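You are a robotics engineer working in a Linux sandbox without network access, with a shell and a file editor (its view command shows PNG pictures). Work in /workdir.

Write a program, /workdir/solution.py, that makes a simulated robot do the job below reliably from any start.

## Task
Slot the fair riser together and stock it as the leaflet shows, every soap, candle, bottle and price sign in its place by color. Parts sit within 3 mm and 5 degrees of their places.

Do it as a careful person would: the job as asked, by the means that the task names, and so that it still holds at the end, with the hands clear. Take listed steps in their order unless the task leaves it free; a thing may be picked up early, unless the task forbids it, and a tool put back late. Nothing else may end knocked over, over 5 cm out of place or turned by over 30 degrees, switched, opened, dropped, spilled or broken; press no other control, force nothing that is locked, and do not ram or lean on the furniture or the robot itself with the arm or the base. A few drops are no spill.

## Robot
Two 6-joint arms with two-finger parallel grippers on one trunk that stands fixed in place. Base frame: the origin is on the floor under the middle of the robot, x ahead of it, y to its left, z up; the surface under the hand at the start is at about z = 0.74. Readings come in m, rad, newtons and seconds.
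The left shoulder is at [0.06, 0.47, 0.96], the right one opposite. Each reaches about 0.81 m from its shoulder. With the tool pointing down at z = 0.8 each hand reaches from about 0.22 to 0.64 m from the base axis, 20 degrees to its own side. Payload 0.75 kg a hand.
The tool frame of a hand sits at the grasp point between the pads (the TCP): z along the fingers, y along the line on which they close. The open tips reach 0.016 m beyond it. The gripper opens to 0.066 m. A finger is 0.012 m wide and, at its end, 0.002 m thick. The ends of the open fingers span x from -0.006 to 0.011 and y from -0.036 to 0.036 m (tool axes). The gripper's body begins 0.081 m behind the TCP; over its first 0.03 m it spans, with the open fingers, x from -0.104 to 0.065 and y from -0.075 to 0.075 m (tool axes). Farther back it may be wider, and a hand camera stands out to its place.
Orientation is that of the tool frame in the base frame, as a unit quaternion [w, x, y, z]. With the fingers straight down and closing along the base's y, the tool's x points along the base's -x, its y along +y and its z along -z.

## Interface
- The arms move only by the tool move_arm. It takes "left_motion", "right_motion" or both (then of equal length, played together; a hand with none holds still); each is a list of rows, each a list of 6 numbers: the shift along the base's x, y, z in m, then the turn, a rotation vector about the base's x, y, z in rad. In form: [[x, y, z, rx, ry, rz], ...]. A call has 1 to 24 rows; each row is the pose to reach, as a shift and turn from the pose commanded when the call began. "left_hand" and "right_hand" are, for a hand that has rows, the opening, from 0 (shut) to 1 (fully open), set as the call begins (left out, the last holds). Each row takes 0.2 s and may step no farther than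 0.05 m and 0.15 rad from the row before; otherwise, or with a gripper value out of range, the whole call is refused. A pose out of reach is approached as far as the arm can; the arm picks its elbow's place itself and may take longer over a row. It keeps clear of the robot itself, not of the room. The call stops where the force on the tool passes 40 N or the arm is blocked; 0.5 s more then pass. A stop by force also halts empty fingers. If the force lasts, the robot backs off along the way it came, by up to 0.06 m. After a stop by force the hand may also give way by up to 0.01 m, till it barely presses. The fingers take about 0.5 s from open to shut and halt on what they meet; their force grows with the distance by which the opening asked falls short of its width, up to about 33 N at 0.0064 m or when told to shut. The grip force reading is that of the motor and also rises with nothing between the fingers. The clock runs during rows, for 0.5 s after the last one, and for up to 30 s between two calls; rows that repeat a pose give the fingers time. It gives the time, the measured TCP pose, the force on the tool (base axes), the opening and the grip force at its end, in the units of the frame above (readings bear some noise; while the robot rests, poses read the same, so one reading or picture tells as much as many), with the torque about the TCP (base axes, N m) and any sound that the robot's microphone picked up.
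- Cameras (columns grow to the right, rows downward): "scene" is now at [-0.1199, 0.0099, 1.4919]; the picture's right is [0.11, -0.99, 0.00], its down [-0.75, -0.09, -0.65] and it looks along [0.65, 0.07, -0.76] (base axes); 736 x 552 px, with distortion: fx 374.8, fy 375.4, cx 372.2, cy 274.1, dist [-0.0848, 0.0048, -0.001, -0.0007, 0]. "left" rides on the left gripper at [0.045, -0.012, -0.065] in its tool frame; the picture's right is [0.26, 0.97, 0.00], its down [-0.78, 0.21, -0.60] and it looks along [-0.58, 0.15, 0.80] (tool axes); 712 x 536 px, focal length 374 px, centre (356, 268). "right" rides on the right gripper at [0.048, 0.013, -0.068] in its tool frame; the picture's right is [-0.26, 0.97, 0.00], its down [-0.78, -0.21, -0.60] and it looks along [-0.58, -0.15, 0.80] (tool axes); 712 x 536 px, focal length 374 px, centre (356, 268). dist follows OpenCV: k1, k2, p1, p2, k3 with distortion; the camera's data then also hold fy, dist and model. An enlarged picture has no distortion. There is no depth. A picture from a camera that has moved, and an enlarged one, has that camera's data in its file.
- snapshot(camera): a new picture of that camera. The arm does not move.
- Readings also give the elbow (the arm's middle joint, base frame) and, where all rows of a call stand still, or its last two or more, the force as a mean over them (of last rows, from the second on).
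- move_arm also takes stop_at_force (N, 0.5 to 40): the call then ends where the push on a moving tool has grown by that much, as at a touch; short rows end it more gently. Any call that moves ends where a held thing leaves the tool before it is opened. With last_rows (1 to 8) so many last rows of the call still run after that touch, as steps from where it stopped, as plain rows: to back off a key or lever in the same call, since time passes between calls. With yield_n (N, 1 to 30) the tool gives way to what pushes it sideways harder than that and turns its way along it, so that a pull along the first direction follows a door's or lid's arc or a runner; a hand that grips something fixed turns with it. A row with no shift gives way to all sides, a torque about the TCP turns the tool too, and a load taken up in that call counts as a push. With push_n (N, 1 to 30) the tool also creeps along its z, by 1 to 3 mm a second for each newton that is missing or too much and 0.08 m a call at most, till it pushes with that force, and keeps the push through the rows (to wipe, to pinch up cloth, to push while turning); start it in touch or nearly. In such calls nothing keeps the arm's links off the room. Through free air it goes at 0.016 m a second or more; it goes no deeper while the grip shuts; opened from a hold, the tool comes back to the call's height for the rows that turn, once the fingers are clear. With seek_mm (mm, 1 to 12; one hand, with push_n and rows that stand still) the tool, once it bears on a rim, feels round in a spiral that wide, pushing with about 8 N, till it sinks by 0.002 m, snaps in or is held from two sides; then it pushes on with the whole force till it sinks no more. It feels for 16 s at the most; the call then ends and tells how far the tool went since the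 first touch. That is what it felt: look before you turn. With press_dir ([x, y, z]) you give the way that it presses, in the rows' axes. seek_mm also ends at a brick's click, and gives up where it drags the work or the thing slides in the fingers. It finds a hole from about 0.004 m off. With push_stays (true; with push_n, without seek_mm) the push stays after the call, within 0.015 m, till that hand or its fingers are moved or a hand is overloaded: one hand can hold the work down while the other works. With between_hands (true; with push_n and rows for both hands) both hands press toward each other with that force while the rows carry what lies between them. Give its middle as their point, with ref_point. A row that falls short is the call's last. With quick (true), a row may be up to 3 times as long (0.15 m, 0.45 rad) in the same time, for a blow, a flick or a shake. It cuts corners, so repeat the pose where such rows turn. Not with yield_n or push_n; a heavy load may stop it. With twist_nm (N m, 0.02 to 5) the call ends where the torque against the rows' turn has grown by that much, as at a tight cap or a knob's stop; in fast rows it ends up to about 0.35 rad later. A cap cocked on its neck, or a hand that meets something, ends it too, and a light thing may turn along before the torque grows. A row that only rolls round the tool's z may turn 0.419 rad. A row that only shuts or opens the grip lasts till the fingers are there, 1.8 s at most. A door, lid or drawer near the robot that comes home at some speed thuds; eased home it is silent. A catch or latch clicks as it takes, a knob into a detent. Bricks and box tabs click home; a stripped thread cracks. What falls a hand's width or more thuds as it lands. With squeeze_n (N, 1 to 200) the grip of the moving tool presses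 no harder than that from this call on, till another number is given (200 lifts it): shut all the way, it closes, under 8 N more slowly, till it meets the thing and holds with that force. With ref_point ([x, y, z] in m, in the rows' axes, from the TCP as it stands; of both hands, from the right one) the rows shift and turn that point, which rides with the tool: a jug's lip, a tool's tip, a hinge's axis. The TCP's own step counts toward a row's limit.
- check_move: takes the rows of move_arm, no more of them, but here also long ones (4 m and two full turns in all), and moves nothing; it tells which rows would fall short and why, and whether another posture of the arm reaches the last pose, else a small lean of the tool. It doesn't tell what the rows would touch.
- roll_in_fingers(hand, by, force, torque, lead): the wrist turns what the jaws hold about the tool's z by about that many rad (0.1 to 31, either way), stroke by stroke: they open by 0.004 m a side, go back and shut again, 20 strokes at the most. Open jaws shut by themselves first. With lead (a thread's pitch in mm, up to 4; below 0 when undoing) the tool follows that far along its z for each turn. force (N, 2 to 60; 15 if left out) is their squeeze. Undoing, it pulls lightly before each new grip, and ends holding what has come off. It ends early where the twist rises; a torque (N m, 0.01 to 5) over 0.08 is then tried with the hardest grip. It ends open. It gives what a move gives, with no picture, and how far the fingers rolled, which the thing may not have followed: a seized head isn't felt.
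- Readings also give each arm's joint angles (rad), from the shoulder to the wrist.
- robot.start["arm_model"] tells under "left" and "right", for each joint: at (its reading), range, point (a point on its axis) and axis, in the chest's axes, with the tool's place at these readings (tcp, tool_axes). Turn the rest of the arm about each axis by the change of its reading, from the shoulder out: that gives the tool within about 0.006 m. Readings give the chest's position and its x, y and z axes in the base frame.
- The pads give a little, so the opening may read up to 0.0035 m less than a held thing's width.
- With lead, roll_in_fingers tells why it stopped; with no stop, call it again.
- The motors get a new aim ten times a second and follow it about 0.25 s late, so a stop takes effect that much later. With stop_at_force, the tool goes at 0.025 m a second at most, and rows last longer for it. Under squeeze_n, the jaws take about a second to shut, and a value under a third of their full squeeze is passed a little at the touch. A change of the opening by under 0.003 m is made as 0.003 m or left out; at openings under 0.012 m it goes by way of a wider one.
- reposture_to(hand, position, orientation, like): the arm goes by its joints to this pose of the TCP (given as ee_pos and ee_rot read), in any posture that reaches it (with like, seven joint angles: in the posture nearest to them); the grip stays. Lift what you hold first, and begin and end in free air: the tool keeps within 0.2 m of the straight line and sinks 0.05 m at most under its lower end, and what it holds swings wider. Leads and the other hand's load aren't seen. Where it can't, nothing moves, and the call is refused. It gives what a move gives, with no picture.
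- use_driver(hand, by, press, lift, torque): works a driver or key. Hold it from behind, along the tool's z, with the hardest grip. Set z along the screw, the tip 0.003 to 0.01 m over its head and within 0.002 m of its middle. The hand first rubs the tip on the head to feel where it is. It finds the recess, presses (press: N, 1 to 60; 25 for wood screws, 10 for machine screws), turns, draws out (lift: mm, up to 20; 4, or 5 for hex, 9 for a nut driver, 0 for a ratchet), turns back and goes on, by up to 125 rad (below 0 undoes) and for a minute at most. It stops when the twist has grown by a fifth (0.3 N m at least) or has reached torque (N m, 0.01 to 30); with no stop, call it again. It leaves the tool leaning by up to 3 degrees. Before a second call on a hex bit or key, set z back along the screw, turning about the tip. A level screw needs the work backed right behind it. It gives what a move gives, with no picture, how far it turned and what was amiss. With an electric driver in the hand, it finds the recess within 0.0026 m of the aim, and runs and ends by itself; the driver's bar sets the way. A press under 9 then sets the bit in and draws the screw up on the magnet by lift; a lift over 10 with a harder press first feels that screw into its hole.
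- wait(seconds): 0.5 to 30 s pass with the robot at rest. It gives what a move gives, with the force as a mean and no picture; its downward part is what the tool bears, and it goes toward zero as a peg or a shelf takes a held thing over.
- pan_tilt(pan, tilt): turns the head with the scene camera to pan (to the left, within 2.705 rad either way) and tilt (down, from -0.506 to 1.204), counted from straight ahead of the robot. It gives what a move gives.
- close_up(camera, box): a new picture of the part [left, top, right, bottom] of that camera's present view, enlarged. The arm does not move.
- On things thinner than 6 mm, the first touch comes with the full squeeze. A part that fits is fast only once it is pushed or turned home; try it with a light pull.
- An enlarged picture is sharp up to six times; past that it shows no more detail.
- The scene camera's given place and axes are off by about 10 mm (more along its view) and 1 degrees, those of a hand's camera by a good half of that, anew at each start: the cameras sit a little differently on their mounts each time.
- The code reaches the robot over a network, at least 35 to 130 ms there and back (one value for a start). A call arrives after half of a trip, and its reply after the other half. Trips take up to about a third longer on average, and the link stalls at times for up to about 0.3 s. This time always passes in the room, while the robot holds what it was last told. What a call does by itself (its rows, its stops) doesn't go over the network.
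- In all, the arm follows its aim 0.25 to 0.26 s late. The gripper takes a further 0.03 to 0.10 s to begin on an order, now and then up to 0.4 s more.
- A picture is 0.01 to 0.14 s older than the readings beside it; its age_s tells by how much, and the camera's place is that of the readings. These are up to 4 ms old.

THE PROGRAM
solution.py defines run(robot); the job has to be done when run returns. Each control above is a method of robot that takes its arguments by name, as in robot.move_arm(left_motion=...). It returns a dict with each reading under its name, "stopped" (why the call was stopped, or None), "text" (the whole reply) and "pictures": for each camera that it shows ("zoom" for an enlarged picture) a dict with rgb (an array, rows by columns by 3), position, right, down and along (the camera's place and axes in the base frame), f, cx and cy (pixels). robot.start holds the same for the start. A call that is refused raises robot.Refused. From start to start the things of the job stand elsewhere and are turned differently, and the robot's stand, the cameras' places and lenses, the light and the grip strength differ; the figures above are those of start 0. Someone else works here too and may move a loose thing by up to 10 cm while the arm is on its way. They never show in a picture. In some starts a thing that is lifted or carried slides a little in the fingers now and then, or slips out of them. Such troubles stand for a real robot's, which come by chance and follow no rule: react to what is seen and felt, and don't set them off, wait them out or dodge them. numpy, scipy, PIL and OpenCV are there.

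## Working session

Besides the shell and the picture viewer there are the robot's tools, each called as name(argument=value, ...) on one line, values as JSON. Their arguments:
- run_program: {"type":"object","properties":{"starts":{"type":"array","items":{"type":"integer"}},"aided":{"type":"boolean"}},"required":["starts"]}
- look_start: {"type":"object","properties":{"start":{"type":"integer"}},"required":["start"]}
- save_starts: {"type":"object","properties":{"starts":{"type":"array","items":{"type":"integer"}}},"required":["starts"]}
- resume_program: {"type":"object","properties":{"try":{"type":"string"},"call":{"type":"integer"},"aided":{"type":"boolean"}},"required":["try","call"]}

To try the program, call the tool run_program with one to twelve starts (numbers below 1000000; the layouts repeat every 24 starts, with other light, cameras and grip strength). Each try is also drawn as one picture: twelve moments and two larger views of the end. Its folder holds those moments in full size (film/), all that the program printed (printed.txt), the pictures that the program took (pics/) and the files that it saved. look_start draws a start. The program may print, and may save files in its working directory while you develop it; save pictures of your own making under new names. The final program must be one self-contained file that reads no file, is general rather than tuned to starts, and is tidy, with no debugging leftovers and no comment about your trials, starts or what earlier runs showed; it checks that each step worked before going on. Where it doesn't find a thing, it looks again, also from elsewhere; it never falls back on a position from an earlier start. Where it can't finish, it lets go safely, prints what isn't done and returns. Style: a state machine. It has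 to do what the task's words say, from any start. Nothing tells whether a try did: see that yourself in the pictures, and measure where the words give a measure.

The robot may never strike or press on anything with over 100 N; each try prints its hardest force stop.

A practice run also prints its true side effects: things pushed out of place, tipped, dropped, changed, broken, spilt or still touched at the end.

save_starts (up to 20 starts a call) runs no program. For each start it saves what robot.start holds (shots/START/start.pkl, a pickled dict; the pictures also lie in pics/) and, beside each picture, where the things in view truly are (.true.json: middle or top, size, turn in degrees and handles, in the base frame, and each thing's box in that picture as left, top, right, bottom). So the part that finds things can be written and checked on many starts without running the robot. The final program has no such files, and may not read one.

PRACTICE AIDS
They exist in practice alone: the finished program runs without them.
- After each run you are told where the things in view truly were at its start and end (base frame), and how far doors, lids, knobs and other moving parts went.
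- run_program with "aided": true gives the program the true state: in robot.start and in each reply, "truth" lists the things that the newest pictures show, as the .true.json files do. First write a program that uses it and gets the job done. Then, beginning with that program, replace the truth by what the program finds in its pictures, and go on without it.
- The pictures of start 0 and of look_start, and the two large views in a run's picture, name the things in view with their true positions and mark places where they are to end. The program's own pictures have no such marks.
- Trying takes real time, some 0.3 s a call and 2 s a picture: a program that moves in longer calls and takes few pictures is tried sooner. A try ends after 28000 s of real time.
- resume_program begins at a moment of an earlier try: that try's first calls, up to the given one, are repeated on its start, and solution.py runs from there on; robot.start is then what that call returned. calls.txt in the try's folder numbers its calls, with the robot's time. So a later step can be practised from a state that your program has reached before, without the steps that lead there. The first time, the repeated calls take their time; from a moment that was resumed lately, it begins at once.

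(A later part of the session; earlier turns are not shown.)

View /workdir/v/a.png

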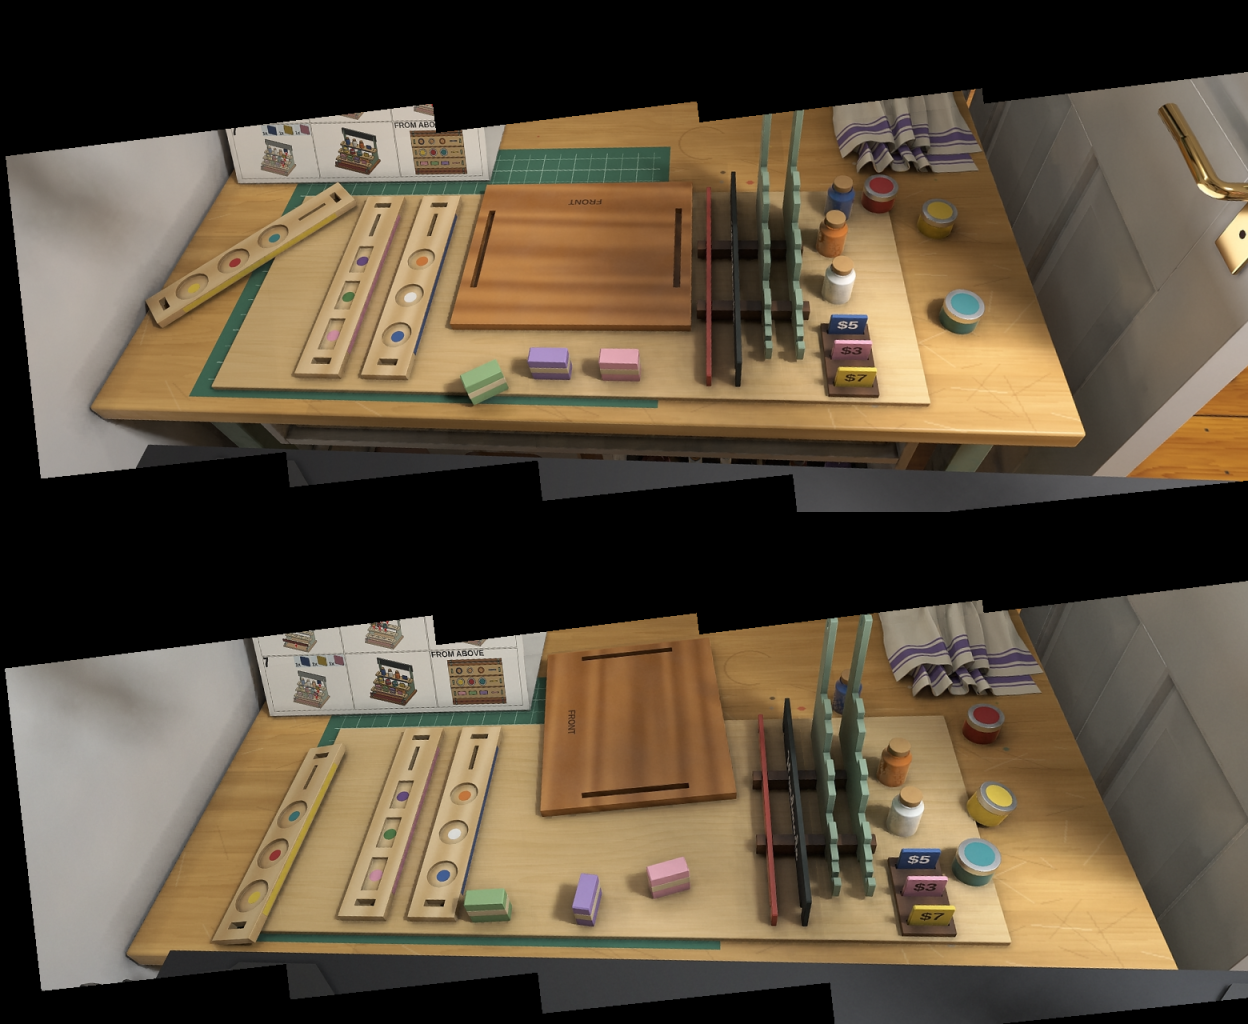

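```bash
cd /workdir/dev; sed -n 1,208p src/f_finder.py; cat x5.py
```

```text
# ---------------------------------------------------------------- finding things

# Each paint in light and in shade, as log(red/green), log(blue/green) and log(brightness),
# counted from the colour of the tray.
PAINTS = {
    "blue": ((-0.47, 0.78, -0.15), (-0.28, 0.62, -0.95), (-0.2, 0.49, -0.65)), "pink": ((0.12, 0.45, 0.35), (0.24, 0.33, -0.55)),
    "green": ((-0.36, 0.03, 0.15), (-0.54, -0.14, -0.4), (-0.26, -0.06, -0.6)),
    "purple": ((0, 0.67, 0.25), (0.09, 0.8, -0.3), (0.05, 0.5, -0.55)),
    "red": ((0.8, 0.33, -0.45), (0.8, -0.2, -1.35)), "coral": ((0.55, 0.25, -0.1), (0.47, 0.02, -0.85)),
    "teal": ((-0.78, 0.38, -0.1), (-0.26, 0.08, -0.75)), "yellow": ((-0.04, -0.52, 0.1), (0.08, -0.75, -0.7)),
    "orange": ((0.33, -0.28, -0.05), (0.48, -0.45, -0.65), (0.26, -0.29, -0.5)),
    "white": ((-0.17, 0.34, 0.5), (-0.08, 0.15, -0.3)),
    "tin": ((-0.2, 0.37, 0.35), (-0.12, 0.3, -0.3)), "sage": ((-0.3, 0.22, 0.15), (-0.28, 0.16, -0.3), (-0.15, 0.05, -1.15)),
    "slate": ((-0.28, 0.36, -0.8), (-0.08, 0.2, -1.6)), "cherry": ((0.17, -0.14, 0), (0.21, -0.18, -0.4)),
    "walnut": ((0.04, 0.2, -0.8), (0.18, -0.1, -1.15)), "mat": ((-0.6, 0.16, -0.35), (-0.55, 0.1, -0.6)),
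}
SHADES = np.stack(np.meshgrid(np.arange(-1.2, 1.2, 0.04), np.arange(-1.2, 1.2, 0.04),
                              np.arange(-2.4, 1.2, 0.15), indexing="ij"), -1)
RESTS = np.array([np.eye(3), about(0, np.pi / 2), about(0, -np.pi / 2),
                  about(1, np.pi / 2), about(1, -np.pi / 2), about(0, np.pi)])
SEATED_DOUBT = doubt(1.5, 1.5)


@cache
def paint_table(paint):
    """How much each shade is like the paint."""
    tones = [np.add(a, np.subtract(b, a) * share) for a, b in itertools.combinations(PAINTS[paint], 2)
             for share in np.linspace(0, 1, 6)]
    distance = np.min([(((SHADES - tone) / (0.09, 0.12, 0.3)) ** 2).sum(-1) for tone in tones], 0)
    return np.exp(-0.5 * distance).astype(np.float32).ravel()


class Ground:
    """The height of the surface on which a thing would rest, all over the table."""

    CELL = 2 * MM

    def __init__(self, bench, things):
        self.map = np.full((700, 900), -1, np.float32)
        tops = [apply(bench.pose, solid.corners) for solid in bench.shape.solids[:2]]
        tops += [thing.box for thing in things if thing.shape.bears_things]
        for top in sorted(tops, key=lambda points: points[:, 2].max()):
            outline = cv2.convexHull(self.cells(top)[:, ::-1].astype(np.int32))
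            cv2.fillConvexPoly(self.map, outline, float(np.sort(top[:, 2])[4:].mean()))

    def cells(self, points):
        return np.clip(np.rint((points[..., :2] + (0.1, 0.9)) / self.CELL).astype(int), 0, (699, 899))

    def height(self, points):
        cells = self.cells(points)
        return self.map[cells[..., 0], cells[..., 1]]

    def resting_doubt(self, thing):
        """A thing that lies over an edge may lean; one on even ground doesn't."""
        heights = self.height(thing.box)
        if np.ptp(heights) < 3 * MM:
            return doubt((4, 4, 1.2), (0.6, 0.6, 4))
        lean = min(12, 0.4 / thing.shape.radius + 2)
        return doubt(5, (lean, lean, 4))


class Finder:
    """Searches one view for things, by their paint and their edges."""

    BLURS = (5, 2.5, 1.2)

    def __init__(self, view, bench, room, things):
        self.view, self.bench, self.room = view, bench, room
        self.random = np.random.default_rng(int(view.rgb[::16, ::16].sum()))
        tray = apply(bench.pose, self.random.uniform((-0.2, -0.43, 0.001), (0.13, 0.43, 0.001), (1500, 3)))
        tray = tray[view.shows(tray, things)]
        colours = (sample(view.smooth, view.project(tray)[0][None]) if len(tray) > 20 else view.smooth).reshape(-1, 3)
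        bright = colours[np.argsort(colours[:, 1])[len(colours) * 55 // 100:len(colours) * 85 // 100]]
        tones = np.log(view.smooth * 1.08 / np.median(bright, 0).clip(20) + 0.02)
        features = (tones[..., 0] - tones[..., 1], tones[..., 2] - tones[..., 1], tones.mean(2))
        origin, step = SHADES[0, 0, 0], SHADES[1, 1, 1] - SHADES[0, 0, 0]
        self.shades = np.ravel_multi_index([np.rint((f - o) / s).astype(int) for f, o, s in zip(features, origin, step)],
                                           SHADES.shape[:3], mode="clip")
        dx, dy = (cv2.Sobel(view.smooth, cv2.CV_32F, *order, scale=1 / 8) for order in ((1, 0), (0, 1)))
        grain = np.dstack([(dy * dy - dx * dx).sum(2), -2 * (dx * dy).sum(2)])
        grain /= (dx * dx + dy * dy).sum(2)[..., None] + 40
        self.grain = [cv2.GaussianBlur(grain, (0, 0), blur) * np.float32(np.sqrt(blur)) for blur in self.BLURS]

    def likeness(self, paint):
        return paint_table(paint)[self.shades]

    def covered(self, bodies):
        """Where the bodies fill the view."""
        mask = np.zeros(self.shades.shape, np.uint8)
        for body in bodies:
            for solid in body.shape.solids:
                pixels, depth = self.view.project(apply(body.pose, solid.corners))
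                if depth.min() > 0.005:
                    cv2.fillConvexPoly(mask, cv2.convexHull(np.rint(pixels).astype(np.int32)), 1)
        return mask > 0

    def rate(self, shape, turns, places, level):
        """How well the shape would match at each of many poses."""
        view = self.view
        turns, places = view.pose[:3, :3].T @ turns, apply(inverse(view.pose), places)
        eyes = -np.einsum("nji,nj->ni", turns, places)
        turns, places = turns.astype(np.float32), places.astype(np.float32)[..., None]

        def pixels(seen):
            return (seen[:, :2] / seen[:, 2:].clip(0.01) * view.focal).transpose(0, 2, 1) + view.centre

        painted = 0
        for paint, skin in self.skin.items():
            shown = eyes @ skin[:, 1].T > (skin[:, 0] * skin[:, 1]).sum(1)
            values = sample(self.maps[paint][level], pixels(turns @ skin[:, 0].T + places))
            painted += (values * shown).sum(1) / shown.sum(1).clip(2) / len(self.skin)
        edges = shape.edges[self.some_edges].astype(np.float32)
        seen, heading = turns @ edges[:, 0].T + places, turns @ edges[:, 1].T
        u, v = (heading[:, i] * seen[:, 2] - seen[:, i] * heading[:, 2] for i in (0, 1))
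        grain = sample(self.grain[level], pixels(seen))
        lined = (grain[..., 0] * (u * u - v * v) + grain[..., 1] * 2 * u * v) / (u * u + v * v + 1e-9)
        shown = facing(shape, eyes, self.some_edges)
        return painted * (0.4 + (lined * shown).sum(1) / shown.sum(1).clip(8))

    def prepare(self, shape, covered):
        self.skin = {paint: self.random.permutation(skin)[:48 // len(shape.skin)].astype(np.float32)
                     for paint, skin in shape.skin.items()}
        plain = np.where(covered, 0.25, 1).astype(np.float32)
        self.maps = {paint: [cv2.GaussianBlur(self.likeness(paint) * plain, (0, 0), blur * 0.6) for blur in self.BLURS]
                     for paint in shape.skin}
        bends = np.linalg.norm(np.cross(shape.edges[:, 2], shape.edges[:, 3]), axis=1)
        share = np.where(shape.edge_kind == OUTLINE, 0.3 * bends, 1) * np.sqrt(shape.edge_trust)
        self.some_edges = self.random.choice(len(share), 90, False, share / share.sum())

    def scatter(self, shape, ground, covered, count):
        """Poses that put a painted spot of the shape on a pixel of that colour."""
        pixels, spots = [], []
        for paint, skin in self.skin.items():
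            weight = (self.maps[paint][-1] * ~covered)[::2, ::2].astype(float) ** 2
            weight = (weight / (0.03 + cv2.blur(weight, (41, 41))).clip(0.03)).ravel() + 1e-12
            chosen = self.random.choice(len(weight), count // len(self.skin), p=weight / weight.sum())
            pixels.append(2 * np.array(np.unravel_index(chosen, covered[::2, ::2].shape)[::-1]).T)
            spots.append(self.random.choice(skin[:, 0], len(chosen)))
        rays, count = self.view.rays(np.vstack(pixels)), sum(map(len, spots))
        rests = RESTS[self.random.choice(6, count, p=shape.rests)]
        turns = about(2, self.random.uniform(0, 2 * np.pi, count)) @ rests
        arms = np.einsum("nij,nj->ni", turns, np.vstack(spots) - shape.centre)
        levels = np.where(self.random.random(count) < 0.75, TRAY_TOP - 0.004,
                          self.random.choice(np.unique(ground.map)[1:], count))
        rise = levels + arms[:, 2] - (turns[:, 2] @ (shape.box - shape.centre).T).min(1) - self.view.eye[2]
        return turns, self.view.eye + rays * (rise / np.minimum(rays[:, 2], -0.05))[:, None] - arms

    def breed(self, shape, ground, turns, centres):
        """Keeps the best poses and tries others near them, ever nearer; returns the best apart."""
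        for level, step in ((0, 1), (0, 0.6), (1, 0.35), (1, 0.2), (2, 0.1), (2, 0)):
            centres[:, 2] = ground(centres) - (turns[:, 2] @ (shape.box - shape.centre).T).min(1)
            order = np.argsort(-self.rate(shape, turns, centres - turns @ shape.centre, level))[:600]
            leaders, chosen = [], []
            while len(order) and len(leaders) < 6:
                alike = ((np.linalg.norm(centres[order] - centres[order[0]], axis=1) < 0.025)
                         & (abs(turns[order, 2] @ turns[order[0], 2]) > 0.7))
                leaders.append(order[0])
                chosen += list(order[alike][:24 // (1 + len(leaders) // 2)])
                order = order[~alike]
            if step:
                children = np.repeat(chosen, 14)
                noise = self.random.standard_normal((len(children), 3)) * step * (np.arange(len(children)) % 14 > 0)[:, None]
                turns = about(2, noise[:, 2] * 0.012 / shape.radius) @ turns[children]
                centres = centres[children] + noise * (7 * MM + 0.05 * shape.radius)
        return [pose(centres[i] - turns[i] @ shape.centre, turns[i]) for i in leaders]

    def paint_match(self, thing, bodies):
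        """The mean likeness of the thing's skin where it shows, and the share of it that shows."""
        means, shares = [], []
        for paint, skin in thing.shape.skin.items():
            points, normals = apply(thing.pose, skin[:, 0]), skin[:, 1] @ thing.pose[:3, :3].T
            area = ((self.view.eye - points) * normals).sum(1).clip(0)
            shown = (area > 0) & self.view.shows(points + MM * normals, bodies)
            shares.append(area[shown].sum() / max(area.sum(), 1e-6))
            if shown.any():
                columns, rows = np.rint(self.view.project(points[shown])[0]).astype(int).T
                means.append(np.average(paint_table(paint)[self.shades[rows, columns]], 0, area[shown]))
        return np.prod(means) ** (1 / len(means)) if means else 0, np.mean(shares)

    def painted(self, thing, bodies):
        likeness, share = self.paint_match(thing, bodies)
        return likeness * np.sqrt(share)

    def best_of(self, thing, guesses, others, solids=()):
        """The guess that fits best, as a mark and a body with its doubt; it should not be sunk in the solids."""
        ground, best = Ground(self.bench, others), (0, None)
        for guess in guesses:
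            trial = Body(thing.name, thing.shape, guess)
            if self.painted(trial, others) < max(0.1, best[0]):
                continue
            unknown = Unknown([trial], trial.centre, SEATED_DOUBT if thing.seated else ground.resting_doubt(trial))
            edges, support = Fit([self.view], [trial], others + [trial, self.bench], [unknown]).score()
            trial.doubt = unknown.covariance
            sunk = clearance(apply(trial.pose, trial.shape.probes)[None], 0, solids)[0] < -3.5 * MM
            mark = edges * self.painted(trial, others) * min(1, support / 20) * (0.5 if sunk else 1)
            best = max(best, (mark, trial), key=lambda result: result[0])
        return best

    def search(self, thing, others):
        """Looks for the thing all over the view."""
        ground = Ground(self.bench, others)
        upright = [other for other in others if not other.shape.bears_things]
        covered = self.covered(upright + self.view.screens + [self.room])
        self.prepare(thing.shape, covered)
        guesses = self.scatter(thing.shape, ground, covered, int(5000 + 50000 * thing.shape.radius))
        return self.best_of(thing, self.breed(thing.shape, ground.height, *guesses), others, others + [self.room])
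Dev.job=job
for s in ('survey','calibrate','review'): job.enter(getattr(job,s))
dump((job,'plan',Dev.n,Dev.t),job.workplace,'s%04d_exp.pkl'%Dev.n)
w=job.workplace; base=job.thing=w.base; arm=job.arm=job.rig.arms[0]
say('base',mm(difference(w.bench.pose,base.pose)))
opts=[frame(np.array([x,y,14.5])*MM,-UP,s*LEFT)@pose(-PINCH_POINT) for x in (0,) for y in (-147.8,147.8) for s in (-1,1)]
tool=min(opts,key=lambda t: strain(arm.joints_for(base.pose@t))+np.linalg.norm((base.pose@t)[:3,3]-SHOULDER['left'])*10)
job.hold=Holds([tool],[0.0144-0.008],[0])
say(job.approach().__name__)
arm.glide(base.pose@tool,step=0.01); arm.set_opening(0); say('open',arm.opening)
G=inverse(base.pose)@arm.pose; B0=base.pose
def show():
    base.pose=arm.pose@inverse(G); want=base.pose; base.doubt=doubt((4,4,0.5),(0.2,0.2,3))
    w.observe([job.rig.view(base.box)],[base]); say('   hand says',mm(difference(B0,want)),'seen',mm(difference(B0,base.pose)),'w',arm.opening,Dev.reply['left_ft_torque'])
show()
for x,y,a in ((0,0,4),(0,0,8),(0,0,0),(0,0,-8),(0,0,0),(25,0,0),(0,0,0),(0,15,0),(0,0,0)):
    arm.glide(shifted(B0@place(yaw=a),np.array([x,y,0])*MM)@G,step=0.006,learning=0); say('cmd',x,y,a); show()
job.let_go(arm); name=None
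```

```bash
cd /workdir/dev; cat harness.py; cat ex.sh lg.py
```

```text
# ================= development harness (not part of the final program)
import pickle, sys, time, types, os, io
np.set_printoptions(precision=2, suppress=True, linewidth=220)
class Dev: t = 0; n = 0; cpu = 0; log = []; pic = 0; job = None; reply = None
def say(*a):
    with open('log.txt', 'a') as f: _print('[%4d %5.0f]' % (Dev.n, Dev.t), *a, file=f)
_print = __builtins__['print'] if isinstance(__builtins__, dict) else __builtins__.print
def print(*a, **k):
    if Dev.job: say('PRINT', *a); _print(Dev.n, *a, **k)
    else: _print(*a, **k)
def mm(d): return '(' + ' '.join('%.1f' % (v * 1e3) for v in d[:3]) + ' |' + ' '.join('%.1f' % (v / DEG) for v in d[3:]) + ')'
def draw(v, things, bodies):
    im = v.rgb.copy()
    for t in things:
        for u in v.project(apply(t.pose, t.shape.edges[visible_edges(v, t, bodies, 5), 0]))[0]: cv2.circle(im, (int(round(u[0])), int(round(u[1]))), 0, (255, 0, 255), -1)
    return im
def keep(name, ims):
    h = max(i.shape[0] for i in ims); cv2.imwrite('o%04d_%s.jpg' % (Dev.n, name), np.hstack([np.pad(i, ((0, h - i.shape[0]), (0, 0), (0, 0))) for i in ims])[..., ::-1], [1, 92])
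def shapes(w): return dict({t.name: t.shape for t in w.things}, bench=w.bench.shape, room=w.room.shape, deck=DECK.shape, **{'h' + k: v for k, v in HANDS.items()}, **{'f%d' % k: v for k, v in FINGERS.items()}, fa=FOREARM_SHAPE, ua=UPPER_ARM_SHAPE)
def dump(obj, w, path):
    ids = {id(s): k for k, s in shapes(w).items()}; ids[id(w.rig.robot)] = 'robot'; ids[id(w.rig.lenses)] = 'lenses'
    with open(path, 'wb') as f:
        p = pickle.Pickler(f); p.persistent_id = lambda o: ids.get(id(o)); p.dump(obj)
def undump(path, robot=None):
    table = dict(shapes(Workplace(None)), robot=robot, lenses=pickle.load(open(os.path.dirname(path) + '/lenses.pkl', 'rb')))
    u = pickle.Unpickler(open(path, 'rb')); u.persistent_load = table.get; return u.load()
def dumpviews(obj, views, w, path):
    rgbs = [v.rgb for v in views]
    for v in views: v.rgb = cv2.imencode('.jpg', v.rgb, [1, 97, cv2.IMWRITE_JPEG_SAMPLING_FACTOR, cv2.IMWRITE_JPEG_SAMPLING_FACTOR_444])[1]; v.__dict__.pop('smooth', 0); v.__dict__.pop('usable', 0)
    dump(obj, w, path)
    for v, r in zip(views, rgbs): v.rgb = r
def wrap(cls, name):
    def deco(f):
        g = getattr(cls, name); h = lambda self, *a, **k: f(g, self, *a, **k); h.__name__ = name; setattr(cls, name, h)
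    return deco
@wrap(Rig, 'call')
def _(g, self, name, **k):
    r = g(self, name, **k); Dev.n += 1; Dev.t = r.get('time', Dev.t)
    if 'time' in r: Dev.reply = r
    extra = [l for l in r['text'].split('\n') if ':' not in l or not l.startswith(('left_', 'right_', 'chest', 'time', 'head', 'left joints allow', 'right joints allow'))]
    if name in ('move_arm', 'reposture_to') and extra: say('TEXT', extra)
    return r
@wrap(Arm, 'follow')
def _(g, self, path, pace=0.9, rest=1, learning=0.5):
    free = learning; b = self.bias.copy(); q0 = self.q; g(self, path, pace, rest, free)
    Dev.log.append((self.side, q0, path[-1], self.aim, self.q, self.lean.copy(), b, free, rest, self.load and self.load.name))
    if CFG.get('moves'): say('   move', self.side[0], len(path), mm(difference(self.tool_at(path[-1]), self.pose)), 'F', Dev.reply[self.side + '_contact_force'], 'w %.1f' % (self.opening * 1e3))
@wrap(Arm, 'settle')
def _(g, self, tool, learning):
    g(self, tool, learning); say('   settle %.2f' % (misfit(self.load, tool @ self.grip) * 1e3))
@wrap(Arm, 'nudge')
def _(g, self, shift):
    p = self.load.pose if self.load else self.pose; g(self, shift); say('   nudge %.1f' % (shift[2] * 1e3), mm(difference(p, self.load.pose if self.load else self.pose)), 'F', Dev.reply[self.side + '_contact_force'])
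@wrap(Workplace, 'read_lettering')
def _(g, self, view):
    r = g(self, view)
    if r: say('   letters FLIP')
    return r
@wrap(Fit, 'quality')
def _(g, self, keys):
    q = g(self, keys); Dev.fits.append((q, self)); return q
@wrap(Workplace, 'observe')
def _(g, self, views, loose=(), *a, **k):
    loose = list(loose); old = {m: m.pose for m in loose + self.rig.arms + [self.base]}; t0 = time.process_time()
    if CFG.get('fits'): dumpviews((self, views, loose, a, k), views, self, 'f%04d.pkl' % Dev.n)
    Dev.fits = []; res = g(self, views, loose, *a, **k)
    if res:
        fit = min(enumerate(Dev.fits), key=lambda x: abs(x[1][0] - 0.003 * x[0] - res))[1][1]
        say('  observe %.1fs q%.2f n%d' % (time.process_time() - t0, res, len(Dev.fits)), ' '.join('%s:%.2f/%.0f' % ('S' if not v.arm else v.arm.side[0], *fit.score(None, v)) + (' key %.2f/%.0f' % fit.score(loose[:1], v) if loose else '') for v in views),
            ' '.join((getattr(m, 'name', None) or m.side) + mm(difference(p, m.pose)) for m, p in old.items() if p is not None and (abs(m.pose - p).max() > 1.5e-3 or m in loose[:1])))
        t = loose[0] if loose else None
        if t and t.support and self.is_ready_for(t) and np.linalg.norm(self.seat_of(t)[:3, 3] - t.pose[:3, 3]) < .1:
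            say('     to seat', mm(difference(self.seat_of(t), t.pose)), 'misfit %.2f' % (misfit(t, self.seat_of(t)) * 1e3))
    else: say('  observe FAILED', np.array([q for q, f in Dev.fits]))
    keep('obs', [draw(v, self.known() + [self.bench], self.known() + [self.bench]) for v in views]); return res
@wrap(Workplace, 'seek')
def _(g, self, view, things, **k):
    things = list(things); old = {t: (t.pose, t.mark) for t in things}
    if CFG.get('fits'): dumpviews((self, [view], things, k), [view], self, 'k%04d.pkl' % Dev.n)
    g(self, view, things, **k)
    txt = ' '.join('%s %.2f%s%s' % (''.join(w[:2] for w in t.name.split()), t.mark, ' LY' * int(t.pose is not None and abs(t.pose[2, 2]) < .85), ' GONE' if t.pose is None else '' if old[t][0] is None or (d := apart(t.shape, t.pose, old[t][0])[0]) < .004 else ' MOVED %.0f' % (d * 1e3)) for t in things if t.pose is not old[t][0] or t.pose is None)
    if txt: say('  seek', txt)
    if things: keep('seek', [draw(view, self.known() + [self.bench], self.known() + [self.bench])])
def holdtxt(t, h): return 'at %s z %s y %s' % ((apply(h.tools[0], PINCH_POINT) * 1e3).round(0), h.tools[0][:3, 2], h.tools[0][:3, 1])
@wrap(Planner, 'choose_pick')
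def _(g, self, thing, *a):
    t0 = time.process_time(); r = g(self, thing, *a); say('  pick', r[1].side, 'cost %.1f' % r[0], holdtxt(thing, r[2]), '%.1fs' % (time.process_time() - t0)); return r
@wrap(Job, 'enter')
def _(g, self, state):
    name = state.__name__; Dev.job = self
    dump((self, name, Dev.n, Dev.t), self.workplace, 's%04d_%s.pkl' % (Dev.n, name))
    if name == 'plan' and self.thing.name in CFG.get('stop', ()) or name in CFG.get('stop', ()) or Dev.t > CFG.get('until', 1e9) or sum(self.setbacks.values()) > CFG.get('most', 99): return None
    say(name.upper(), self.thing.name if self.thing else '', self.arm.side if self.arm else '', holdtxt(self.thing, self.hold) if name == 'approach' else '', 'cpu %.0f' % time.process_time())
    return g(self, state)
def run(robot):
    try:
        if CFG.get('resume'):
            job, name, Dev.n, Dev.t = undump(CFG['resume'], robot); name = CFG.get('state', name)
        else: job, name = Job(robot), 'survey'
        pickle.dump({k: dict(p, rgb=np.zeros(p['rgb'].shape[:2] + (0,))) for k, p in job.rig.lenses.items()}, open('lenses.pkl', 'wb'))
        if CFG.get('code'): globals().update(job=job, name=name); exec(open(CFG['code']).read(), globals()); name = globals()['name']
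        if name: job.run(getattr(job, name))
    except Exception:
        import traceback; t = traceback.format_exc(); say(t); _print('CRASH', '|'.join(l.strip() for l in t.split('\n')[-6:] if '^^' not in l))
    finally: pickle.dump(Dev.log, open('moves.pkl', 'wb')); say('END cpu %.0f' % time.process_time()); _print('seated', sum(t.seated for t in Dev.job.workplace.things) if Dev.job else 0)
sys.modules['sol'] = types.ModuleType('sol'); sys.modules['sol'].__dict__.update(globals())
#!/bin/bash
# ex.sh run_start from to [grep -v pattern]
awk -F'[][ ]+' -v a=$2 -v b=$3 '$2>=a && $2<=b' /workdir/runs/$1/log.txt | grep -v "letters\|CHOOSE\|${4:-zzzz}" | sed 's/ cpu.*//; s/observe \([0-9.]*\)s/obs/; s/  */ /g; s/(the readings.*//; s/; the commanded.*//' | cut -c1-${W:-170}
import sys,glob,re
# summary of a batch: python lg.py 020
for d in sorted(glob.glob('/workdir/runs/%s_start*'%sys.argv[1]),key=lambda d:int(d.split('start')[1])):
    L=open(d+'/log.txt').read().split('\n'); ins={}
    for l in L:
        m=re.search(r'\] INSERT (.*) (left|right)  cpu',l)
        if m: ins[m[1]]=ins.get(m[1],0)+1
    print('==',d.split('/')[-1],[l for l in L if l][-1][:12],'HO',sum('HAND_OVER' in l for l in L),'SD',sum('SET_DOWN' in l for l in L),'retries',{k:v for k,v in ins.items() if v>1})
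    if len(sys.argv)>2:
        for l in L:
            if 'MOVED' in l or 'GONE' in l or 'TEXT' in l: print('   ',l[:150])
```

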